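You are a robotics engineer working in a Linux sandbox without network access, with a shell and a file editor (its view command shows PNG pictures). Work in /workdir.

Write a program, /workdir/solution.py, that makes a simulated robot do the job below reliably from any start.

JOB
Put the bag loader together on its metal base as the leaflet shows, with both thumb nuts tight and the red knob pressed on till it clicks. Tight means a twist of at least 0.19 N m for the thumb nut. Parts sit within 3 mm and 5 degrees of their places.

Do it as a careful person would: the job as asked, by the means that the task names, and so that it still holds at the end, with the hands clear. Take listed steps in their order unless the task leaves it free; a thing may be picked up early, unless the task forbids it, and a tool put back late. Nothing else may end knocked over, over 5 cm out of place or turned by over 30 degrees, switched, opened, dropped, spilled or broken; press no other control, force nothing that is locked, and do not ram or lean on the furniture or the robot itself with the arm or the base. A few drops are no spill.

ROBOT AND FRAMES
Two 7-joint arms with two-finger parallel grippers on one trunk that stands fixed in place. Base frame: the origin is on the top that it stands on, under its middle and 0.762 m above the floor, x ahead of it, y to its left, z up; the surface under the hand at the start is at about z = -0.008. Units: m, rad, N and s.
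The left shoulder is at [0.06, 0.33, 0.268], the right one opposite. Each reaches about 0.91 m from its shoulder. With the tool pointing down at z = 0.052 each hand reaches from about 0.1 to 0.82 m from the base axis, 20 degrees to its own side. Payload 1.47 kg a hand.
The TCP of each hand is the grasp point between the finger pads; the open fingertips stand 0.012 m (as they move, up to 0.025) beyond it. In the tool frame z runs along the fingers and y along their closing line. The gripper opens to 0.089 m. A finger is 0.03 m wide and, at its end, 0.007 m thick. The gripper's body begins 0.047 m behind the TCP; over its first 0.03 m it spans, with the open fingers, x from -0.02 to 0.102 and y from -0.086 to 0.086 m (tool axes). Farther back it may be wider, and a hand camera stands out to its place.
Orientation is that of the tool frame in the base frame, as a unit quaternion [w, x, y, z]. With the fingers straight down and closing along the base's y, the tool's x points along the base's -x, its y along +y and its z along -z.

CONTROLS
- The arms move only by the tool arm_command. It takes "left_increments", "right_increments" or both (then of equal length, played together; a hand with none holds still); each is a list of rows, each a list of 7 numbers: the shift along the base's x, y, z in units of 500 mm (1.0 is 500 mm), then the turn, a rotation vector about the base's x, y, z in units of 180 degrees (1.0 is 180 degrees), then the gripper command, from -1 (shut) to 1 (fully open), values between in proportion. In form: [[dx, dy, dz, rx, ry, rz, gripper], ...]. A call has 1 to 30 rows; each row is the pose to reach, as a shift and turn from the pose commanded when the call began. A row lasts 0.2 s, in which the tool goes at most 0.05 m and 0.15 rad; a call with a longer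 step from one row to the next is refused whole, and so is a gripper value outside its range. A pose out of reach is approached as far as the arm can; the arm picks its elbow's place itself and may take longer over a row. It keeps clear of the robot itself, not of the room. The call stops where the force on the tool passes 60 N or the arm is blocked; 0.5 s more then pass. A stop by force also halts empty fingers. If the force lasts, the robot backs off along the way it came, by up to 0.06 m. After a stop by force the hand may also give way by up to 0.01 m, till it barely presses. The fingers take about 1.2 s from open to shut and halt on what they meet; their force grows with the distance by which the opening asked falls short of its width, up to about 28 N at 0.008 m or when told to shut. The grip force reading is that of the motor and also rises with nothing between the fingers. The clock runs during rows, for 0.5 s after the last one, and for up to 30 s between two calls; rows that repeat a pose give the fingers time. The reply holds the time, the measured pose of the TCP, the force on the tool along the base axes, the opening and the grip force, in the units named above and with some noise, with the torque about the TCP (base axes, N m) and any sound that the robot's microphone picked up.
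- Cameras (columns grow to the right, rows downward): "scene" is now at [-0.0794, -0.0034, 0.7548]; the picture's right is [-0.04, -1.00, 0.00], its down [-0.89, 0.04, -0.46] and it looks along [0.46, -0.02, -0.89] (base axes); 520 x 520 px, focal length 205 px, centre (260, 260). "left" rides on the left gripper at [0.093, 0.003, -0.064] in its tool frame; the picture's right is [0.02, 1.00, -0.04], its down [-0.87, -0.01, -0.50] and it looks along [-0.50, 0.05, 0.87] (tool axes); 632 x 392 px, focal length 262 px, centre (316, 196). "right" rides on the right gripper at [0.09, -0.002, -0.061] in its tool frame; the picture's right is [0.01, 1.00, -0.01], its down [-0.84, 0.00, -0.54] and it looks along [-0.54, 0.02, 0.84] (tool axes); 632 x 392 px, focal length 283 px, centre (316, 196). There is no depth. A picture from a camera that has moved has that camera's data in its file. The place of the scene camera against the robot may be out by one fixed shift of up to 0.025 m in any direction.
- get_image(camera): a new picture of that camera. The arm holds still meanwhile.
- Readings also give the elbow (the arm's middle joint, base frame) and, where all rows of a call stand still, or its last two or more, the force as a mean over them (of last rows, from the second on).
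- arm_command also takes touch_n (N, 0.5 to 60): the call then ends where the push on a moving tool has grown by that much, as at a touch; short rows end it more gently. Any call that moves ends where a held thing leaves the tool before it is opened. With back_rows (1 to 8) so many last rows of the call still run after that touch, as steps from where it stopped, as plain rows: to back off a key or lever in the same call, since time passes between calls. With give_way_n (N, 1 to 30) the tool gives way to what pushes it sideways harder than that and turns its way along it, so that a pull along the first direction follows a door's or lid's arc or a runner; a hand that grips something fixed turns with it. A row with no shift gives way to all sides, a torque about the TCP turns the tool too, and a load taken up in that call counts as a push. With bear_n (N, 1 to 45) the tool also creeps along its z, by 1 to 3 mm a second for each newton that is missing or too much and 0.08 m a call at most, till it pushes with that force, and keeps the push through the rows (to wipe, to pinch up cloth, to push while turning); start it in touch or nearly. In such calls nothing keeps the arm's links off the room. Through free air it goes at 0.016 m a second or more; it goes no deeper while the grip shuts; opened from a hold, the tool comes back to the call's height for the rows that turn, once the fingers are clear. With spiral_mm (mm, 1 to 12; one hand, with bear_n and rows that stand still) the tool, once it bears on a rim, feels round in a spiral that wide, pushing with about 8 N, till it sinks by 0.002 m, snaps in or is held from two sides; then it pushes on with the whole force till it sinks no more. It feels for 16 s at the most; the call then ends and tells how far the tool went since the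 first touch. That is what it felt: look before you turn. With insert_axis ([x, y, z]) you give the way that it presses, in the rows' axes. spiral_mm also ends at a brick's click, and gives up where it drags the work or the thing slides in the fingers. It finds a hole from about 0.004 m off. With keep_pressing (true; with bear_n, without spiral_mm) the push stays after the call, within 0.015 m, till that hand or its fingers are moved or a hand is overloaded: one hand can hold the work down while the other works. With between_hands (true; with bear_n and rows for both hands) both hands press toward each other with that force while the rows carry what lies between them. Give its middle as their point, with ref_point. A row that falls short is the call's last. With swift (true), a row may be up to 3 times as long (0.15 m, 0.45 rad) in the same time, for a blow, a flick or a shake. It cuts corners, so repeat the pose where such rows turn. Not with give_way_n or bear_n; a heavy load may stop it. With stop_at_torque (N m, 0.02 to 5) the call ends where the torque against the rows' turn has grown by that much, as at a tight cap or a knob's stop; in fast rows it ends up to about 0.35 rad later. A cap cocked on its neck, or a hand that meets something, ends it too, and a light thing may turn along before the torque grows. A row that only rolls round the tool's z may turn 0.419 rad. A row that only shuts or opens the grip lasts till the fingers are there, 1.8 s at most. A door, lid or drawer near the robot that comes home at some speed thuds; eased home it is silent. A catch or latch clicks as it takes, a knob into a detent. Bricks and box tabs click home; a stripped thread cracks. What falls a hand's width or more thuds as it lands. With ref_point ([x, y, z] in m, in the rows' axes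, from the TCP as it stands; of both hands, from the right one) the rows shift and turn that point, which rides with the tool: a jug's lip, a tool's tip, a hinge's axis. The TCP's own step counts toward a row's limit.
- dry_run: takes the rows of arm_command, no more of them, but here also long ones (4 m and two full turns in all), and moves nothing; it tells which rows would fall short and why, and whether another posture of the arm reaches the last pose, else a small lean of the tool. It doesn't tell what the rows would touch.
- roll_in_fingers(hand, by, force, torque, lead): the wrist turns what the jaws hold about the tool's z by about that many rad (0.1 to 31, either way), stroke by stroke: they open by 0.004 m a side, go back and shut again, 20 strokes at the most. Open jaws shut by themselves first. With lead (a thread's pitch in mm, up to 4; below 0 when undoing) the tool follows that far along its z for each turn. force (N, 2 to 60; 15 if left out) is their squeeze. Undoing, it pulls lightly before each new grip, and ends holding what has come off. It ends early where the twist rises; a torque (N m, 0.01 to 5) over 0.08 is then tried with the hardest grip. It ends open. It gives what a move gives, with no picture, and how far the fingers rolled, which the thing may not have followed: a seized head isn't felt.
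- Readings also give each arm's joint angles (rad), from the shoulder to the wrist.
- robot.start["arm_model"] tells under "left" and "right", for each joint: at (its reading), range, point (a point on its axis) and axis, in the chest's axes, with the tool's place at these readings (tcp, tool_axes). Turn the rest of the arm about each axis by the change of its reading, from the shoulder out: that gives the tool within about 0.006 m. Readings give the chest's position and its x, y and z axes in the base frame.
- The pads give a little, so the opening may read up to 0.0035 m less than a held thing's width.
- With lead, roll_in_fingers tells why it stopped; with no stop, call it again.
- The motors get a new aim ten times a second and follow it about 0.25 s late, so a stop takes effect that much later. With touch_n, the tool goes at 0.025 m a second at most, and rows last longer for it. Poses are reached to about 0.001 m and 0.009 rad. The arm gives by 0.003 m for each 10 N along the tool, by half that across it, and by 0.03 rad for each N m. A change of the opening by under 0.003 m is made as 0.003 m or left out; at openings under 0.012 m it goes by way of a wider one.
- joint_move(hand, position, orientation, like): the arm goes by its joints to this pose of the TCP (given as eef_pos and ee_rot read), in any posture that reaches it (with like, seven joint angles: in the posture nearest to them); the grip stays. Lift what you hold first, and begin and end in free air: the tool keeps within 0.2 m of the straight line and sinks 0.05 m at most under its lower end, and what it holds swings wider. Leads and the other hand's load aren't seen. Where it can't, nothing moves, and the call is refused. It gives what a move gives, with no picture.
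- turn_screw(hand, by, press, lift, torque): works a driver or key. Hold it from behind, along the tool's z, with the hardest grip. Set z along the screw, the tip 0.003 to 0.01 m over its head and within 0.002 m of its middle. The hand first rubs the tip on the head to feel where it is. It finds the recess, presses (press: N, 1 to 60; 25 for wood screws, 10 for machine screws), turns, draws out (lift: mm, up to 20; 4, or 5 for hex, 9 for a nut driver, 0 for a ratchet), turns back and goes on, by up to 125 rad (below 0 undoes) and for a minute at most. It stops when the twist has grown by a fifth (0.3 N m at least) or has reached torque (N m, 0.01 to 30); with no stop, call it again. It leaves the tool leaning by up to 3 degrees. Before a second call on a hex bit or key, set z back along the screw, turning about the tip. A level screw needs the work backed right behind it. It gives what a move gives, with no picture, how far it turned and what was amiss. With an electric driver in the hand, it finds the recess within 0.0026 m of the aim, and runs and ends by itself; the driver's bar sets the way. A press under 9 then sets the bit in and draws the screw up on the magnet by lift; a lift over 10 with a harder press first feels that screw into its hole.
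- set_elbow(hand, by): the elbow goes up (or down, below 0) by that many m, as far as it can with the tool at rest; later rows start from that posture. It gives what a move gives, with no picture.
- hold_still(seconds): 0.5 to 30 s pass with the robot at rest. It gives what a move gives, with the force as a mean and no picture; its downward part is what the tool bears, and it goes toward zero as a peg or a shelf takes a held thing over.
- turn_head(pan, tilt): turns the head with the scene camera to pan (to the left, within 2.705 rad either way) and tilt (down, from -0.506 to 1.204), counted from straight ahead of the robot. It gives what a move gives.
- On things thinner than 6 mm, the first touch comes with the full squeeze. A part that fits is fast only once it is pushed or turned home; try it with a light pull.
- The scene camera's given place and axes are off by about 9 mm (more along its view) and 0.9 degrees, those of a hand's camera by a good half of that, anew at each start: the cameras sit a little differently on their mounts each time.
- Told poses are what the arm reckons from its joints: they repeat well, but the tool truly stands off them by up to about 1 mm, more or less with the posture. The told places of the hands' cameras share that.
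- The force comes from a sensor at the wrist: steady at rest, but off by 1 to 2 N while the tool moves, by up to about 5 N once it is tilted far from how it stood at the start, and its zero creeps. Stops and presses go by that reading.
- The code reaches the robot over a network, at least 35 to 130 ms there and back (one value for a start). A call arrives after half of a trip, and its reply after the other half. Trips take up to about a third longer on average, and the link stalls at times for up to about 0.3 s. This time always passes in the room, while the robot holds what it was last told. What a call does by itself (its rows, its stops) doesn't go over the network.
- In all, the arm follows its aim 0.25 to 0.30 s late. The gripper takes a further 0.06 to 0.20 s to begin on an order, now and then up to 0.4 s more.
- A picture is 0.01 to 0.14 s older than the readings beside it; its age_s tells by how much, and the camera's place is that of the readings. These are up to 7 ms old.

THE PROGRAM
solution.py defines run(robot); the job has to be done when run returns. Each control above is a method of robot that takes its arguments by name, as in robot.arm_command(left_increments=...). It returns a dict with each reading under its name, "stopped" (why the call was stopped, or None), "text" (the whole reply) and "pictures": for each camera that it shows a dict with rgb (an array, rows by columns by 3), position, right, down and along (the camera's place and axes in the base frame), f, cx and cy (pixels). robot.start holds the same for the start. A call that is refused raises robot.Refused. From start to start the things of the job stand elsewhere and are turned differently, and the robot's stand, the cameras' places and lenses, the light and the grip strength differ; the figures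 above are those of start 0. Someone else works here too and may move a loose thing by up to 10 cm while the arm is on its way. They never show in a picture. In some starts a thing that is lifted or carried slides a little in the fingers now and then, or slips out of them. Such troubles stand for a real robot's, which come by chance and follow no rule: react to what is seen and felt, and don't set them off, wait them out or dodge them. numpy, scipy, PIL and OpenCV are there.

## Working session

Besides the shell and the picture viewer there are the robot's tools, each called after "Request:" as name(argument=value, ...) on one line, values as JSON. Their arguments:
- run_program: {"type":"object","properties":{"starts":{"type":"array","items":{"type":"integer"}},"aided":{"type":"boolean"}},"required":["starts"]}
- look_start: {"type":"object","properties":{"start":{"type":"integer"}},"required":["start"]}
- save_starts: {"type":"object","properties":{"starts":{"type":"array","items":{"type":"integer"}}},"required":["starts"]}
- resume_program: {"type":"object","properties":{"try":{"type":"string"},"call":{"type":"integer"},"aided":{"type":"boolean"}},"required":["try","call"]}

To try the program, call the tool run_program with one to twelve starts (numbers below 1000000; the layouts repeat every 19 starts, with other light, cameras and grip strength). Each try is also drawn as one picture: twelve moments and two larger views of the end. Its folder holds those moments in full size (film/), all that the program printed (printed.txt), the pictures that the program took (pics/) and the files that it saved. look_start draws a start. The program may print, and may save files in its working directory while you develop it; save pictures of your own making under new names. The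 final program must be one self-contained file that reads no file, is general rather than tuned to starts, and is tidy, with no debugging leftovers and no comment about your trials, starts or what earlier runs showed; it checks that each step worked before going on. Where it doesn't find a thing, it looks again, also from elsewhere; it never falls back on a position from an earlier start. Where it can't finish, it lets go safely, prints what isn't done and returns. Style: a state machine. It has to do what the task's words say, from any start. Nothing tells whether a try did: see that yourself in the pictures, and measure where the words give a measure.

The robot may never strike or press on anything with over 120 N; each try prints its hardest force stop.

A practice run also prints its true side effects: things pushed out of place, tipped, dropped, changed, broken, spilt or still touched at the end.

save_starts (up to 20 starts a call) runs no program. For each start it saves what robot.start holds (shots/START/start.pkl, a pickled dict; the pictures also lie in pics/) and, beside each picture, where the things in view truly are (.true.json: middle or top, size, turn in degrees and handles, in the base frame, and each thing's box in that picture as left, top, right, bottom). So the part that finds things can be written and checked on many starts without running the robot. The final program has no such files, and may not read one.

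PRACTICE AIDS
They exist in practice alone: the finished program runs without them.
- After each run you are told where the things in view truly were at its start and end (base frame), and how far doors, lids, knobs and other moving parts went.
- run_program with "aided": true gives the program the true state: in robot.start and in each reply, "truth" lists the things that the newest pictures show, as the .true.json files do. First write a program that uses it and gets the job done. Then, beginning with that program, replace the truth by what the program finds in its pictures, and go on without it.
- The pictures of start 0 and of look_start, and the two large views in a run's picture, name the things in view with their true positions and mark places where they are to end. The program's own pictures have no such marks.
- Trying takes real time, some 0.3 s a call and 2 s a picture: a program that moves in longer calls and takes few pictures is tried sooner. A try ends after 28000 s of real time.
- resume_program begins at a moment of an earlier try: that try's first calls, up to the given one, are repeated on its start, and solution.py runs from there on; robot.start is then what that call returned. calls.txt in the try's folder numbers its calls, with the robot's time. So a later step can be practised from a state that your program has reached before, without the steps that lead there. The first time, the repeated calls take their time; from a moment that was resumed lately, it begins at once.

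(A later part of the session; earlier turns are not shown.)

```bash
cd /workdir && cat src/e_hand.py src/f_scene.py
```

```text
# ---------------------------------------------------------------- moving a hand

POINT_DOWN = turn(y=np.pi)


class Trouble(Exception):
    """A step went wrong in a way that a new attempt may mend."""


def tool_pose(position, heading, lean=(0, 0, 0)):
    """The tool pointing down, with its camera looking toward heading, then leaned by a rotation vector."""
    return frame(pos=position) @ turn(*lean) @ turn(z=heading) @ POINT_DOWN


def heading_and_lean(pose):
    axis = np.cross(-UP, pose[:3, 2])
    lean = unit(axis) * np.arctan2(norm(axis), -pose[2, 2])
    return yaw_of(turn(*-lean) @ pose @ POINT_DOWN), lean


def raised(pose, height):
    """The pose moved straight up to at least this height."""
    return shift(z=max(0.0, height - pose[2, 3])) @ pose


class Hand:
    """One arm with its gripper and camera. Both hands share the latest readings."""

    def __init__(self, robot, name, readings):
        self.robot, self.name, self.readings = robot, name, readings
        self.side = 1 if name == "left" else -1
        self.shoulder = np.array(robot.start["arm_model"][name]["point"][0])[:2]
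        self.camera = Camera()
        self.aim = self.pose
        self.command = 1.0
        self.clicked = False

    @property
    def pose(self):
        w, x, y, z = self.readings[self.name + "_ee_rot"]
        return frame(Rotation.from_quat([x, y, z, w]).as_matrix(), self.readings[self.name + "_eef_pos"])

    @property
    def opening(self):
        return self.readings[self.name + "_gripper_width"]

    @property
    def force(self):
        return np.array(self.readings[self.name + "_wrist_force"])

    def call(self, control, **arguments):
        reply = getattr(self.robot, control)(**arguments)
        self.readings.update(reply)
        self.aim = self.pose
        self.clicked |= any(sound in str(reply.get("heard")) for sound in ("snap", "click"))
        return reply

    def look(self):
        view = View(self.robot.get_image(camera=self.name)["pictures"][self.name], self.camera, self.opening)
        self.camera.note_mount(inverse(self.pose) @ view.told)
        return view

    def bearing(self, pose):
        """The direction from the shoulder to the pose."""
        return np.arctan2(*(pose[:2, 3] - self.shoulder)[::-1])

    def wrist_turn(self, pose):
        """About where the wrist's last joint stands in this pose; its ends are near half a turn."""
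        return wrap(heading_and_lean(pose)[0] - self.bearing(pose) - np.pi)

    def strain(self, pose):
        """How awkward the pose is: the wrist near its stop, too near, too far, close to the robot, or leaning."""
        wrist, camera = apply(pose, [(0, 0, -0.25), (0.1, 0, -0.08)])[:, :2]
        other_shoulder = self.shoulder * (1, -1)
        reach, twist = norm(wrist - self.shoulder), abs(self.wrist_turn(pose))
        cramp = max(0, 0.225 - reach, reach - 0.59, 0.22 - norm(wrist - other_shoulder),
                    0.13 - norm(camera - [self.shoulder, other_shoulder]).min(), 0.1 - norm(camera))
        return (twist / 2.5) ** 8 + 0.1 * twist + 3 * abs(reach - 0.36) + 200 * cramp + (np.pi - tilt_of(pose)) ** 2

    def path(self, goals, stride, swing):
        """Poses in short steps through the goals; a wide turn goes the way that the wrist allows."""
        here, poses = self.aim, []
        wrist = self.side * self.readings[self.name + "_joint angles"][6]
        for goal in goals:
            (heading, lean), (new_heading, new_lean) = heading_and_lean(here), heading_and_lean(goal)
            change, way = wrap(new_heading - heading), goal[:3, 3] - here[:3, 3]
            wrist += change - wrap(self.bearing(goal) - self.bearing(here))
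            if abs(change) > 0.5 or norm(way[:2]) > 0.06:
                change, wrist = change + wrap(wrist) - wrist, wrap(wrist)
            count = int(max(norm(way) / stride, (abs(change) + norm(new_lean - lean)) / swing)) + 1
            poses += [tool_pose(here[:3, 3] + t * way, heading + t * change, lean + t * (new_lean - lean))
                      for t in np.arange(1, count + 1) / count]
            here = goal
        return poses

    def rows(self, poses):
        here = self.aim
        rows = [np.r_[(pose[:3, 3] - here[:3, 3]) / 0.5, rotvec(pose @ inverse(here)) / np.pi, self.command]
                for pose in poses]
        return {self.name + "_increments": np.round(rows, 7).tolist()}

    def reaches(self, *goals):
        try:
            return "fall short" not in self.robot.dry_run(**self.rows(self.path(goals, 1.0, 1.0)))["text"]
        except self.robot.Refused:
            return False

    def is_at(self, pose):
        error = inverse(pose) @ self.pose
        return norm(error[:3, 3]) < 4 * MM and norm(rotvec(error)) < 2 * DEG

    def play(self, poses, **options):
        """Plays the poses as the rows of one call, and keeps track of the pose then commanded."""
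        reply = self.call("arm_command", **self.rows(poses), **options)
        if not reply["stopped"] and (self.is_at(poses[-1]) or norm(self.force) > 5):
            self.aim = poses[-1]
        return reply

    def go(self, *goals, stride=0.035):
        """Goes through the goals by a way that should be free."""
        poses = self.path(goals, stride, 0.135)
        for first in range(0, len(poses), 22):
            batch = poses[first:first + 22]
            reply = self.play(batch + batch[-1:])
            if not reply["stopped"] and self.aim is not batch[-1]:
                reply = self.play(self.path(batch[-1:], 0.01, 0.1)[:8])
            if not self.is_at(batch[-1]) or "held thing" in (reply["stopped"] or ""):
                raise Trouble(reply["stopped"] or f"the {self.name} hand did not get through")

    def feel(self, goal, force, stride=3 * MM):
        """Goes slowly and straight toward the goal till it meets this force. Gives the distance left."""
        poses = self.path([goal], max(stride, norm((goal - self.aim)[:3, 3]) / 28), 0.1)
        way = unit((goal - self.aim)[:3, 3])
        stopped = self.play(poses + poses[-1:], touch_n=force)["stopped"] or ""
        left = (goal - self.pose)[:3, 3] @ way
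        if "row's line" in stopped:
            self.aim = shift(*-left * way) @ goal
        if "held thing" in stopped:
            raise Trouble(stopped)
        return left

    def grip(self, opening):
        self.command = float(np.clip(2 * opening / FULL_OPENING - 1, -1, 1))
        return self.play([self.aim] * 2)

    def park(self):
        goal = tool_pose(np.r_[self.shoulder + (0.22, self.side * 0.14), 0.26], self.side * 150 * DEG)
        if not self.is_at(goal):
            up = raised(self.aim, 0.17)
            self.go(up, shift(x=max(0.0, 0.26 - up[0, 3])) @ up, goal)


# ---------------------------------------------------------------- what stands where

# close: the hand that has measured the pose from nearby, or None.
Sighting = collections.namedtuple("Sighting", "kind pose support close", defaults=[None])

# How far a fit may shift (mm) and turn (degrees) a thing, by what is known of it.
LEVEL = (10, 10, 0.3, 0.1, 0.1, 15)
ANYHOW = (10, 10, 8, 12, 12, 15)
HELD = (1, 0.3, 0.7, 0.3, 0.7, 0.3)
SLID = (8, 0.3, 6, 0.3, 12, 0.3)
STILL = (0.7, 0.7, 0.3, 0.06, 0.06, 0.3)
SEATED = (2, 2, 0.7, 0.5, 0.5, 8)
NESTED = (0.7, 0.7, 0.02, 0.01, 0.01, 0.4)
FAINT_FIT, GOOD_FIT, SURE_FIT = 0.4, 0.5, 0.7

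# Heights over the board (mm of the drawing) at which a dropped part may be caught on other things.
PERCHES = (15, 32, 48, 62)


def best(sightings):
    return max(sightings, key=lambda seen: seen.support)


class Scene:
    """The things of the job: the base, the parts on it by their step, and the loose ones."""

    def __init__(self, columns):
        self.kit = Kit()
        self.base = np.eye(4)
        self.done = {}
        self.loose = []
        self.columns = Shape([lathe([(0.048, -0.05), (0.048, 0.1)], x, y, 8) for x, y in columns], spacing=20 * MM)

    def height(self, over_board):
        return (self.base @ self.kit.at(0, 0, over_board - 30))[2, 3]

    def assembly(self, but=None):
        parts = [(self.kit.shapes[step.kind], self.base @ pose) for step, pose in self.done.items() if step != but]
        return [(self.kit.shapes["base"], self.base), *parts]

    def ground(self):
        return [(self.kit.board, self.base), (self.columns, np.eye(4))]

    def leaflet(self):
        return [(self.kit.leaflet_zone, self.base)]

    def parts(self, but=None):
        return [(self.kit.shapes[seen.kind], seen.pose) for seen in self.loose
                if seen is not but and seen.support > GOOD_FIT]

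    def expect(self, kind, pose):
        """Notes that a part of this kind should be looked for about here."""
        self.loose.append(Sighting(kind, frame(pos=(*pose[:2, 3], self.height(10))) @ turn(z=yaw_of(pose)), 1.0))

    def sits(self, step, pose, slack, proud=0.0):
        """Whether a part in this pose is in the step's place: aside by less than slack, and lying flat."""
        shape, seat, pose = self.kit.shapes[step.kind], self.kit.seat(step), inverse(self.base) @ pose
        symmetry = KINDS[step.kind].symmetry
        twist = abs(wrap(symmetry * (yaw_of(pose) - step.yaw))) / symmetry if symmetry <= 2 else 0
        lifts = (apply(pose, shape.points) - apply(seat, shape.points))[:, 2]
        return apart(pose, seat) < slack and twist < 3 * DEG and -3 * MM < lifts.max() < proud + 2.6 * MM

    def measure(self, views, shape, guesses, cover):
        """The pose and support of a part that should be seated at one of the guesses."""
        pose, quality = max((fit_pose(views, shape, guess, SEATED, 3 * MM, cover) for guess in guesses),
                            key=lambda fit: fit[1])
        askew, better = fit_pose(views, shape, pose, ANYHOW, 6 * MM, cover)
        return (askew, better) if better > quality + 0.06 else (pose, quality)

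    def measure_base(self, views, spread, cover):
        (shape, pose), *parts = self.assembly()
        return fit_pose(views, shape, pose, spread, 2.5 * MM, cover, riders=parts)[0]

    def distinct(self, sightings):
        """The sightings, best first, without those that overlap a better one."""
        kept, shapes = [], self.kit.shapes
        for seen in sorted(sightings, key=lambda seen: -seen.support):
            if clearance(shapes[seen.kind], seen.pose, [(shapes[old.kind], old.pose) for old in kept]) > -2.5 * MM \
                    and all(norm(seen.pose[:3, 3] - old.pose[:3, 3]) > 12 * MM for old in kept):
                kept.append(seen)
        return kept

    def sighting(self, views, kind, guess, spread, error):
        """Fits a loose part. An unlikely pose has to fit better, and one that is sunk in something hardly counts."""
        shape, assembly = self.kit.shapes[kind], self.assembly()
        pose, quality = fit_pose(views, shape, guess, spread, error, assembly)
        sunk = any(other.distance(apply(inverse(place) @ pose, shape.points)).min() < -3.5 * MM
                   or other is shape and norm((place - pose)[:3, 3]) < 8 * MM
                   for other, place in assembly + self.ground())
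        return Sighting(kind, pose, quality - 0.05 * (spread == ANYHOW) - 0.04 * (tilt_of(pose) > 1) - 0.3 * sunk)

    def sightings(self, views, kind, centre, radius, thorough):
        """The loose parts of this kind round centre; if thorough, also toppled ones and those on other things."""
        shape, eye, found = self.kit.shapes[kind], views[-1].pose[:3, 3], []
        stances = [turn(*np.multiply(fall, DEG)) for fall in [(0, 0), *KINDS[kind].falls * thorough]]

        def search(stance, rests, spread):
            levels = [self.height(rest) - shape.extent(stance)[0] for rest in rests]
            for score, match in spot(views[-1], shape, np.r_[centre[:2], levels[0]], radius,
                                     self.assembly() + self.leaflet(), count=3, stance=stance):
                if score > 0.2 and all(apart(seen.pose, match) > 0.02 for seen in found if seen.support > SURE_FIT):
                    ray = (eye - match[:3, 3]) / (eye[2] - levels[0])
                    guesses = [shift(*ray * (level - levels[0])) @ match for level in levels]
                    found.append(best(self.sighting(views, kind, guess, spread, 15 * MM) for guess in guesses))

        def rock(seen):
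            tilts = [nudged(seen.pose, np.r_[0, 0, 0, axis]) for axis in ring(14 * DEG, 0, sides=5)]
            other = best(self.sighting(views, kind, guess, ANYHOW, 8 * MM) for guess in [seen.pose, *tilts])
            return rock(other) if other.support > seen.support + 0.03 else best([seen, other])

        for stance in stances:
            search(stance, KINDS[kind].rests, LEVEL)
        if thorough and all(seen.support < SURE_FIT for seen in found):
            for stance, perch in itertools.product(stances, PERCHES if len(views) > 1 else PERCHES[1:3]):
                search(stance, [perch], ANYHOW)
        if thorough and len(views) > 1:
            found = [rock(seen) for seen in sorted(found, key=lambda seen: -seen.support)[:5]]
        return self.distinct(seen for seen in found if seen.support > FAINT_FIT)

    def update(self, views, centre, radius, wanted):
        """Adds what the views show of the parts that are still to be fitted."""
        for kind in dict.fromkeys(step.kind for step in STEPS if step not in self.done):
            self.loose += self.sightings(views, kind, centre, radius, kind == wanted)
        self.loose = self.distinct(self.loose)
```

```bash
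cd /workdir && sed -n 1,290p src/g_job.py
```

```text
# ---------------------------------------------------------------- choosing a hold

# tool: the TCP's pose in the part's frame; width: the part's, between the jaws; opening: the jaws', on the way in.
Hold = collections.namedtuple("Hold", "cost tool width opening")


def holds(kit, seen):
    """All ways to take the part as it lies, whether or not there is room for them."""
    kind, shape = KINDS[seen.kind], kit.shapes[seen.kind]
    up = seen.pose[2, :3]
    upright = up[2] > np.cos(32 * DEG)
    if kind.symmetry <= 2:
        closings = np.vstack([np.eye(3), -np.eye(3)])
    elif abs(up[2]) > np.cos(32 * DEG):
        closings = ring(1, 0, sides=kind.symmetry)
    else:
        closings = unit(np.cross([UP, -UP], up))
    overlap = shape.extent(seen.pose)[1] - seen.pose[2, 3] + kind.bite * kit.mm[2]
    grips = sorted({side * along for along in kind.grips for side in (1, -1)})
    for closing in closings:
        width = np.ptp(shape.pieces[0] @ closing)
        if width > 70 * MM or abs(closing @ up) > 0.72:
            continue
        inward = -UP if upright else unit(closing * (closing @ up) - up)
        axes = np.c_[np.cross(closing, inward), closing, inward]
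        for along, lean, rise, slack in itertools.product(grips, (0, 18, -18, 35, -35), (0, 1.2, 3, 6), (12, 7)):
            if overlap - rise * MM < 1.6 * MM:
                continue
            tool = (frame(axes, (along * axes[:, 0] + rise * up) * MM) @ turn(y=lean * DEG)
                    @ shift(z=kind.bite * kit.mm[2] - pad_end(width)))
            skew = np.pi - tilt_of(tool)
            best_rise = 6 if abs(closing[2]) > 0.5 else 0
            cost = (kind.grips.index(abs(along)) + abs(rise - best_rise) / 3 + (12 - slack) / 4
                    + 4 * skew + 4 * (skew > 5 * DEG))
            yield Hold(cost, tool, width, width + slack * MM)


def gripper_at(tool, opening, width=None):
    """The gripper as (shape, pose), with its fingers as deep as they come in closing on that width."""
    return gripper_shape(round(opening / MM)), tool @ shift(z=pad_end(opening if width is None else width))


# ---------------------------------------------------------------- the job

# Places from which a hand surveys: mm to its own side of the board's middle, mm toward the leaflet, facing.
STATIONS = [(130, 80, 180), (150, 0, 90), (60, 20, 0), (220, 40, 230), (40, -20, 150)]
HOVER = 0.075
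NUT_TORQUES = (0.28,) * 10 + (0.24, 0.21)
PRESS_LIMIT = 52
# How often a state may come up within one step of the leaflet.
MOST_VISITS = {"recover": 10, "survey": 16, "inspect": 18, "pick": 9, "check": 12, "screw": 3, "press": 3}


class Job:
    """The state machine. Each state is a method that gives the next one; a Trouble leads to recover.

    At the start:   find_base -> calibrate_hand -> survey, for each hand
    For each part:  choose -> inspect -> choose -> pick -> carry -> insert -> check (-> screw or press -> check)
    Held askew:     set_down -> review -> choose
    After trouble:  recover -> review -> choose
    At the end:     finish
    """

    def __init__(self, robot):
        self.robot = robot
        readings = dict(robot.start)
        self.hands = [Hand(robot, name, readings) for name in ("left", "right")]
        self.hand = self.hands[0]
        self.scene = Scene([(0, 0), *(hand.shoulder for hand in self.hands)])
        self.step = STEPS[0]
        self.bases = {}
        self.part = self.hold = self.held = self.seat = None
        self.views = []
        self.fastened = set()
        self.counts = collections.Counter()

    def run(self):
        state = self.find_base
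        while state:
            self.counts[self.step, state] += 1
            if self.visits(state) > MOST_VISITS.get(state.__name__, np.inf):
                state = self.finish
            try:
                state = state()
            except (Trouble, self.robot.Refused) as trouble:
                print("Trouble:", trouble)
                state = self.recover

    # ------------------------------------------------------------ helpers

    @property
    def kind(self):
        return KINDS[self.step.kind]

    @property
    def shape(self):
        return self.scene.kit.shapes[self.step.kind]

    def visits(self, state):
        return self.counts[self.step, state]

    def use(self, hand):
        """Changes hands. The two arms reckon the same place differently, by up to a millimetre."""
        if hand is not self.hand:
            self.hand.park()
            if hand in self.bases and self.hand in self.bases:
                self.scene.base = self.bases[hand] @ inverse(self.bases[self.hand]) @ self.scene.base
            self.hand = hand

    def route(self, goal):
        """Up, across and down: high enough for gripper and load to clear the work and the leaflet."""
        def bodies(tool):
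            load = [] if self.held is None else [(self.shape, tool @ self.held)]
            return [gripper_at(tool, FULL_OPENING, 20 * MM), *load]

        start = self.hand.aim
        top = max(shape.extent(pose)[1] for shape, pose in self.scene.assembly() + self.scene.parts()) + 12 * MM
        top += max(tool[2, 3] - shape.extent(pose)[0] for tool in (start, goal) for shape, pose in bodies(tool))
        top += 0.02 * (self.held is None)
        for height in top + np.array([0, 0.04, 0.08, 0.14]):
            way = [raised(start, height), raised(goal, height)]
            across = [tool for tool in self.hand.path(way, 0.1, 0.4) if tool[2, 3] > height - MM]
            if all(clearance(*body, self.scene.leaflet()) > 5 * MM for tool in across for body in bodies(tool)):
                break
        return [*way, goal]

    def travel(self, goal):
        self.hand.go(*self.route(goal), stride=0.035 if self.held is None else 0.025)

    def withdraw(self):
        """Lets go, if the fingers hold anything, and lifts the hand clear."""
        hand = self.hand
        if hand.command < -0.99 and hand.opening > 2 * MM:
            hand.grip(hand.opening + 8 * MM)
        self.held = None
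        back = hand.aim @ shift(z=-0.02)
        hand.go(back, self.route(back)[1], stride=0.015)

    def look_twice(self, hover):
        """Two views of what lies under this pose, from the side and from the pose itself, with open fingers."""
        hand, views = self.hand, []
        hand.command = 1.0
        hover = self.route(hover)[1]
        sign = 1 if hand.wrist_turn(hover) > 0 else -1
        asides = [hover @ turn(z=sign * angle * DEG) for angle in (60, -60, 30, -30)]
        asides += [hover @ shift(0, y, -0.02) for y in (0.05, -0.05)]
        aside = next((pose for pose in asides if hand.reaches(*self.route(pose)[:2], hover)), shift(z=0.05) @ hover)
        for pose in (self.route(aside)[1], hover):
            self.travel(pose)
            views.append(hand.look())
        return views

    def look_over(self, pose):
        """Two views of a place on the base."""
        hand = self.hand
        hovers = [tool_pose(pose[:3, 3] + 0.085 * UP, heading_and_lean(hand.aim)[0] + change) for change in (0, 1, -1)]
        return self.look_twice(min(hovers, key=lambda hover: round(hand.strain(hover) / 3)))

    def seats(self):
        """The part's seat on the base, in each turn that is as good. The knob goes where the pusher is."""
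        seat = self.scene.kit.seat(self.step)
        if self.step.kind == "knob":
            seat[:2, 3] = self.scene.done[STEPS[-2]][:2, 3]
        return [seat @ turn(z=2 * np.pi * k / self.kind.symmetry) for k in range(self.kind.symmetry)]

    def sits(self, step, pose):
        """Whether a part is in its place. Nothing locates the pusher, so it is set more exactly while that helps."""
        fussy = step.kind == "pusher" and self.counts[step, self.check] < 4
        slack = {"nut": 3.5, "knob": 8}.get(step.kind, 1.6 if fussy else 2.5) * MM
        proud = 0 if step in self.fastened else 1.2 * KINDS[step.kind].proud * MM
        return self.scene.sits(step, pose, slack, proud)

    def has_room(self, seat, held, width):
        """Whether a part held like this can go into the seat, with the hand fairly upright and room to let go."""
        tool = shift(z=3 * MM) @ self.scene.base @ seat @ inverse(held)
        return (tilt_of(held) > 155 * DEG
                and clearance(*gripper_at(tool, width + 8 * MM, width), self.scene.assembly()) > MM)

    def tightness(self, part, hold):
        """The extra cost of a hold with little room round it, or one that needs a change of grip."""
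        scene, tool = self.scene, part.pose @ hold.tool
        others = [*scene.parts(but=part), *scene.assembly(), *scene.ground(), *scene.leaflet()]

        def room(back):
            return clearance(*gripper_at(tool @ shift(z=-back * MM), hold.opening, hold.width), others) / MM

        margin = min(room(6), room(20), room(40)) if room(0) > -1 else 0
        if margin < 0.7:
            return np.inf if part.close else 8
        direct = any(self.has_room(seat, inverse(hold.tool), hold.width) for seat in self.seats())
        return 3 * (margin < 4) + 1.5 * (room(0) < 0) + 6 * (not direct)

    def way_out(self):
        """The least level shift after which the hand can raise its load without catching under the assembly."""
        tool, scene = self.hand.aim, self.scene
        bodies = [(self.shape, tool @ self.held), gripper_at(tool, self.hand.opening)]
        offsets = [shift(), *(shift(*point) for far in (8, 16, 30, 50) for point in ring(far * MM, 2 * MM, sides=12))]

        def is_clear(offset):
            moves = [shift(z=rise * MM) @ offset for rise in range(0, 70, 8)]
            return all(clearance(shape, move @ pose, scene.assembly()) > 2.5 * MM
                       for shape, pose in bodies for move in moves)

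        is_low = bodies[0][1][2, 3] < scene.base[2, 3]
        return next(filter(is_clear, offsets if is_low else []), shift())

    def measure_load(self, error):
        """Sees how the part sits in the fingers. Gives the view, or None if the part cannot go in like this."""
        if abs(self.hand.opening - self.hold.width) > 4 * MM:
            raise Trouble(f"the {self.kind.name} has left the fingers")
        view, cover = self.hand.look(), self.scene.assembly()
        pose, quality = fit_pose([view], self.shape, view.tool @ self.held, HELD, error, cover, view.tool)
        slid, better = fit_pose([view], self.shape, pose, SLID, 12 * MM, cover, view.tool)
        if better > quality + 0.06:
            pose, quality = slid, better
        self.held = inverse(view.tool) @ pose
        return view if quality > FAINT_FIT and self.has_room(self.seat, self.held, self.hand.opening) else None

    def lower(self, goal):
        """Lowers the load by feel, searching for the posts if it stands on them. Tells whether it got home."""
        hand, deep = self.hand, 4 * MM
        allowed = deep + self.kind.proud * self.scene.kit.mm[2] + 2.7 * MM
        if any(hand.feel(shift(z=-deep) @ goal, force, 2 * MM) < allowed for force in (5, 8)):
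            return True
        if self.step.kind in ("pusher", "knob"):
            return False
        hand.play([hand.aim] * 2, bear_n=6, spiral_mm=3, insert_axis=[0, 0, -1])
        return hand.feel(shift(z=goal[2, 3] - deep - hand.aim[2, 3]) @ hand.aim, 8, 2 * MM) < allowed

    def go_on(self, views):
        """Takes up the first step that the views do not show done."""
        scene = self.scene
        for step, pose in list(scene.done.items()):
            if step not in self.fastened:
                spread = SEATED if step.kind == "pusher" else STILL
                pose, quality = fit_pose(views, scene.kit.shapes[step.kind], scene.base @ pose, spread, 2.5 * MM,
                                         scene.assembly(but=step))
                if quality < FAINT_FIT - 0.03 or step.kind == "pusher" and not self.sits(step, pose):
                    del scene.done[step]
                    scene.expect(step.kind, pose)
                elif step.kind == "pusher":
                    scene.done[step][:2, 3] = (inverse(scene.base) @ pose)[:2, 3]
        self.step = next((step for step in STEPS if step not in scene.done), None)
        return self.choose if self.step else self.finish

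    # ------------------------------------------------------------ states: finding things

    def find_base(self):
        """Parks the arms and finds the metal base roughly with the head's camera."""
        for hand in self.hands:
            hand.park()
        attempt = self.visits(self.find_base) - 1
        if attempt:
            self.hand.call("turn_head", pan=(0, 0.3, -0.3)[attempt % 3], tilt=1.1)
        view = View(self.robot.get_image(camera="scene")["pictures"]["scene"])
        matches = spot(view, self.scene.kit.shapes["base"], np.array([0.35, 0, 0.03]), 0.45, cell=4 * MM)
        self.scene.base = matches[attempt // 3][1]
        return self.calibrate_hand

    def calibrate_hand(self):
        """Measures one hand's camera against the base, and the base's height by a light touch."""
        scene = self.scene
        hand = next(hand for hand in self.hands if hand not in self.bases)
        self.use(hand)
        hand.command = 1.0
        near, views = scene.base[:3, 3], []
        for heading, height in ((180, 0.2), (260, 0.1), (180, 0.1), (100, 0.1), (10, 0.1)):
            heading = hand.side * (heading - 15 * self.visits(self.recover)) * DEG
            goal = tool_pose(near + height * UP, heading) @ shift(x=-0.01)
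            if hand.reaches(goal):
                hand.go(goal)
                views.append(hand.look())
        if len(views) < 3:
            raise Trouble(f"the {hand.name} hand cannot look round the base")
        base, kit, quality = calibrate(views, scene.kit, near)
        if quality < GOOD_FIT:
            raise Trouble(f"the {hand.name} camera does not show the base")
        hand.grip(0)
        top = frame(hand.aim[:3, :3], apply(base, (17 * kit.mm[0], 0, fingertips(0))))
        hand.go(shift(z=0.06) @ top, shift(z=0.015) @ top, stride=0.01)
        rise = hand.feel(shift(z=-8 * MM) @ top, 3, 1.5 * MM) - 8 * MM + hand.force[2] * 0.1 * MM
        hand.go(shift(z=0.09) @ top)
        if abs(rise) > 6 * MM:
            raise Trouble("the base is not felt where it is seen")
        hand.camera.error[:3] += rise * views[-1].told[2, :3]
        scene.kit = kit
        scene.base = self.bases[hand] = shift(z=rise) @ base
        return self.survey
```

```bash
cd /workdir && sed -n 290,560p src/g_job.py
```

```text
        return self.survey

    def survey(self):
        """Looks over the board and the table round it, each time from another place."""
        scene = self.scene
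        hand = min(self.bases, key=lambda hand: (self.counts[hand], hand is not self.hand))
        aside, back, facing = STATIONS[self.counts[hand] % len(STATIONS)]
        self.counts[hand] += 1
        self.use(hand)
        hand.command = 1.0
        over = apply(scene.base, np.array([-20 - hand.side * aside, back, 220]) * MM)
        goal = tool_pose(over, yaw_of(scene.base) + (90 + hand.side * facing) * DEG)
        if hand.reaches(*self.route(goal)):
            self.travel(goal)
            thorough = self.visits(self.inspect) or self.visits(self.survey) > 2
            scene.update([hand.look()], apply(goal, (-0.08, 0, 0)), 0.33, self.step.kind if thorough else None)
        return self.choose if len(self.bases) == len(self.hands) else self.calibrate_hand

    def choose(self):
        """Chooses the part for this step, and the easiest hand and hold for which there is room."""
        scene, seats = self.scene, self.seats()
        candidates = [seen for seen in scene.loose if seen.kind == self.step.kind]
        if not candidates:
            return self.survey
        part = self.part = max(candidates, key=lambda seen: (
            bool(seen.close), seen.support + 0.2 * (apart(seen.pose, scene.base) < 0.1)))

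        def effort(hand, hold):
            tool = part.pose @ hold.tool
            placing = min(hand.strain(scene.base @ seat @ hold.tool) for seat in seats) if len(seats) <= 2 else 0
            change = 0.5 * norm(rotvec(inverse(hand.aim) @ tool)) if hand is part.close else 2 * bool(part.close)
            return hold.cost + hand.strain(tool) + 0.5 * placing + 0.3 * (hand is not self.hand) + change

        options = list(itertools.product(self.hands, holds(scene.kit, part)))
        queue, refused = sorted((effort(*option), False, k) for k, option in enumerate(options)), []
        while queue and queue[0][0] < 30 and len(refused) < 25:
            cost, weighed, k = heapq.heappop(queue)
            hand, hold = options[k]
            tool = part.pose @ hold.tool
            if any(hand is other and norm(rotvec(inverse(pose) @ tool)) < 5 * DEG for other, pose in refused):
                continue
            if not weighed:
                heapq.heappush(queue, (cost + self.tightness(part, hold), True, k))
                continue
            self.use(hand)
            if hand.reaches(*self.route(tool @ shift(z=-HOVER)), tool):
                self.hold = hold
                return self.pick if part.close is hand else self.inspect
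            refused.append((hand, tool))
        scene.loose = [seen for seen in scene.loose if seen is not part]
        if part.close:
            raise Trouble(f"no hand can get at the {self.kind.name}")
        return self.choose

    def inspect(self):
        """Measures the part and its neighbours from nearby."""
        scene, expected = self.scene, self.part.pose

        def is_near(seen):
            return apart(seen.pose, expected) < 0.04

        self.views = self.look_twice(expected @ self.hold.tool @ shift(z=-HOVER))
        scene.loose = [seen for seen in scene.loose if not is_near(seen)]
        scene.update(self.views, expected[:3, 3], 0.14, self.step.kind)
        scene.loose = [seen._replace(close=self.hand if is_near(seen) else None) for seen in scene.loose
                       if seen.support > GOOD_FIT or not is_near(seen)]
        for seen in scene.loose:
            if seen.close and seen.kind == self.step.kind and self.sits(self.step, seen.pose):
                self.seat = min(self.seats(), key=lambda seat: norm(rotvec(inverse(scene.base @ seat) @ seen.pose)))
                return self.check
        return self.choose

    # ------------------------------------------------------------ states: handling a part

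    def pick(self):
        """Takes the part, after a last look that it is still there."""
        hand, scene, hold = self.hand, self.scene, self.hold
        rest = [seen._replace(close=None) for seen in scene.loose if seen is not self.part]
        scene.loose = [*rest, self.part._replace(close=None)]
        tool = self.part.pose @ hold.tool
        hand.grip(hold.opening)
        self.travel(tool @ shift(z=-HOVER))
        if hand.feel(tool @ shift(z=-0.03), 8) > 3 * MM:
            raise Trouble(f"the hand met something above the {self.kind.name}")
        view = hand.look()
        if fit_pose([view], self.shape, self.part.pose, STILL, 2 * MM, scene.assembly())[1] < FAINT_FIT:
            raise Trouble(f"the {self.kind.name} has moved")
        pose, _ = fit_pose([*self.views, view], self.shape, self.part.pose, STILL, 1 * MM, scene.assembly())
        if hand.feel(pose @ hold.tool, 8) > 3 * MM:
            raise Trouble(f"the fingers met something on the way to the {self.kind.name}")
        hand.grip(0)
        if abs(hand.opening - hold.width) > 4 * MM:
            raise Trouble(f"the fingers missed the {self.kind.name}")
        self.held = inverse(hold.tool)
        self.held[[0, 2], 3] = (inverse(hand.pose) @ pose)[[0, 2], 3]
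        free = self.way_out() @ hand.aim
        for goal in (free, shift(z=self.kind.entry * scene.kit.mm[2] + 4 * MM) @ free):
            if not hand.is_at(goal) and all(hand.feel(goal, force) > 3 * MM for force in (8, 10)):
                self.held = None
                raise Trouble(f"the {self.kind.name} is stuck")
        scene.loose = rest
        for each in self.hands:
            each.clicked = False
        return self.carry

    def carry(self):
        """Brings the part over its seat, if it can be put in the way it is held."""
        hand, held = self.hand, self.held
        tools = [(self.scene.base @ seat @ inverse(held), seat) for seat in self.seats()]
        tools = [(tool, seat) for tool, seat in tools if self.has_room(seat, held, hand.opening)]
        for tool, self.seat in tools if self.step.kind in ("plate", "pusher") else []:
            if apart(tool, hand.aim) < 0.025 and norm(rotvec(inverse(tool) @ hand.aim)) < 12 * DEG:
                return self.insert
        for tool, self.seat in sorted(tools, key=lambda option: hand.strain(option[0])):
            if hand.reaches(*self.route(tool)):
                self.travel(self.route(tool)[1])
                return self.insert
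        return self.set_down

    def set_down(self):
        """Lays the part on a free patch of the board, as upright as the hand can lean, to take it anew."""
        hand, scene, held = self.hand, self.scene, self.held
        skew = np.pi - tilt_of(held)
        lean = min(skew, np.clip(skew - 18 * DEG, 38 * DEG, 58 * DEG))
        others = [*scene.parts(), *scene.assembly(), *scene.leaflet()]
        options = []
        for x, y, yaw in itertools.product((-230, -190, -150, 190, 215), (-60, -10, 40, 90), range(0, 360, 30)):
            pose = scene.base @ scene.kit.at(x, y, 0) @ turn(z=yaw * DEG)
            pose = nudged(pose, np.r_[0, 0, 0, (lean - skew) * unit(heading_and_lean(pose @ inverse(held))[1])])
            bodies = [(self.shape, pose), gripper_at(pose @ inverse(held), hand.opening)]
            down = shift(z=scene.height(0) - min(shape.extent(place)[0] for shape, place in bodies))
            tool = down @ pose @ inverse(held)
            cramp = max(0, *(0.27 - norm(pose[:2, 3] - each.shoulder) for each in self.hands))
            cost = hand.strain(tool) + 3 * apart(tool, hand.aim) + abs(x) / 100 + 100 * cramp
            options.append((cost, tool, [(shape, down @ place) for shape, place in bodies]))
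        options = sorted(options, key=lambda option: option[0])[:120]
        for margin, (_, tool, bodies) in itertools.product((0.035, 0.01), options):
            if all(clearance(*body, others) > margin for body in bodies) and hand.reaches(*self.route(tool)):
                self.travel(shift(z=0.03) @ tool)
                hand.feel(shift(z=-4 * MM) @ tool, 4)
                scene.expect(self.step.kind, tool @ held)
                self.withdraw()
                return self.review if self.visits(self.insert) else self.choose
        raise Trouble(f"there is no free place for the {self.kind.name}")

    def insert(self):
        """Lines the part up by sight, lowers it by feel and lets go."""
        hand, scene = self.hand, self.scene
        hover = shift(z=self.kind.entry * scene.kit.mm[2] + 4 * MM)
        if not self.measure_load(4 * MM):
            return self.set_down
        goal = hover @ scene.base @ self.seat @ inverse(self.held)
        hand.go(raised(goal, hand.aim[2, 3]), stride=6 * MM)
        if hand.is_at(goal) or hand.feel(goal, 6) < 2 * MM:
            view = self.measure_load(2 * MM)
            if not view:
                return self.set_down
            base = scene.measure_base([view], STILL, [(self.shape, view.tool @ self.held)])
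            goal = base @ self.seat @ inverse(self.held)
            hand.feel(hover @ goal, 6)
            if self.lower(goal):
                scene.expect(self.step.kind, base @ self.seat)
                self.withdraw()
                return self.check
        hand.feel(hover @ hand.aim, 10)
        return self.insert if self.visits(self.insert) % 3 else self.set_down

    def check(self):
        """Sees whether the part sits in its place, and goes on to fasten it, or to the next step."""
        scene, kind, step = self.scene, self.kind, self.step
        if step.kind == "knob" and any(hand.clicked for hand in self.hands):
            self.fastened.add(step)
        guesses = [shift(z=proud * MM) @ scene.base @ self.seat for proud in {0, kind.proud}]
        views = self.look_over(guesses[-1])
        pose, quality = scene.measure(views, self.shape, guesses, scene.assembly())
        scene.base = scene.measure_base(views, NESTED, [(self.shape, pose)])
        if quality < FAINT_FIT or not self.sits(step, pose):
            self.fastened.discard(step)
            raise Trouble(f"the {kind.name} does not sit in its place")
        on_base = inverse(scene.base) @ pose
        self.seat = shift(*on_base[:2, 3], self.seat[2, 3]) @ turn(z=yaw_of(on_base))
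        if kind.proud and step not in self.fastened:
            return self.screw if step.kind == "nut" else self.press
        scene.done[step] = self.seat
        scene.loose = [seen for seen in scene.loose if seen.kind != step.kind or apart(seen.pose, pose) > 0.015]
        return self.go_on(views)

    def screw(self):
        """Runs the nut down its stud and tightens it; one that has jammed is backed off first."""
        hand, scene = self.hand, self.scene
        width = np.ptp(self.shape.pieces[0][:, 1])
        middle = (scene.base @ self.seat)[:3, 3]
        tool = tool_pose(middle + pad_end(width) * UP, heading_and_lean(hand.aim)[0])
        hand.grip(width + 12 * MM)
        self.travel(shift(z=0.04) @ tool)
        if hand.feel(shift(z=3 * MM) @ tool, 8) > 3 * MM:
            raise Trouble("the fingers met something on the way to the thumb nut")
        if self.visits(self.screw) > 1:
            hand.call("roll_in_fingers", hand=hand.name, by=-2.0, torque=0.35)
        for torque in NUT_TORQUES:
            if "torque asked" in hand.call("roll_in_fingers", hand=hand.name, by=8.0, lead=1.0, torque=torque)["text"]:
                self.fastened.add(self.step)
                break
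            hand.go(tool)
        self.withdraw()
        return self.check

    def press(self):
        """Presses the knob down with the shut fingertips, harder step by step, till it clicks."""
        hand = self.hand
        top = self.scene.base @ self.seat
        tool = tool_pose(np.r_[top[:2, 3], self.shape.extent(top)[1] + fingertips(0)], heading_and_lean(hand.aim)[0])
        hand.grip(0)
        self.travel(shift(z=0.025) @ tool)
        rest = hand.force
        if abs(hand.feel(shift(z=-5 * MM) @ tool, 3, 2 * MM) - 7 * MM) > 5 * MM:
            raise Trouble("the knob is not felt where it is seen")
        aims = [hand.aim]
        while not hand.clicked and norm(hand.force - rest) < PRESS_LIMIT and len(aims) < 18:
            # The arm bends aside under load, which would drag the pusher along its slide.
            drift = (hand.pose - tool)[:2, 3] - 0.25 * MM * (hand.force - rest)[:2]
            aims.append(shift(*-drift.clip(-2 * MM, 2 * MM), -2 * MM) @ aims[-1])
            if hand.play([aims[-1]] * 2)["stopped"]:
                break
        hand.play([*aims[::-1], shift(z=5 * MM) @ aims[0]])
        self.withdraw()
        return self.check

    # ------------------------------------------------------------ states: troubles and the end

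    def recover(self):
        """Gets clear after a trouble, and takes the step up again from what is in the fingers."""
        hand, scene = self.hand, self.scene
        if len(self.bases) < len(self.hands):
            return self.calibrate_hand if self.bases else self.find_base
        if self.held is not None:
            hand.grip(0)
            if hand.opening > 3 * MM:
                hand.feel(self.route(hand.aim)[0], 10)
                return self.carry if self.visits(self.recover) % 2 else self.set_down
            scene.expect(self.step.kind, hand.aim @ self.held)
        self.withdraw()
        return self.review if apart(hand.aim, scene.base) < 0.16 else self.choose

    def review(self):
        """Sees that the parts fitted so far are still in their places."""
        if not self.scene.done:
            return self.choose
        views = self.look_over(self.scene.base @ shift(x=-0.02, z=0.04))
        self.scene.base = self.scene.measure_base(views, NESTED, [])
        return self.go_on(views)

    def finish(self):
        """Lets go safely, takes the hands clear and tells what is not done."""
        try:
            if self.held is not None and self.hand.opening > 3 * MM:
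                self.hand.feel(shift(z=-0.15) @ self.hand.aim, 5)
            if self.hand.command < 1:
                self.withdraw()
            self.hand.park()
        except (Trouble, self.robot.Refused) as trouble:
            print("The hand could not be parked:", trouble)
        missing = [KINDS[step.kind].name for step in STEPS if step not in self.scene.done]
        print("Not done: " + ", ".join(missing) if missing else "The bag loader is put together.")


def run(robot):
    Job(robot).run()
```

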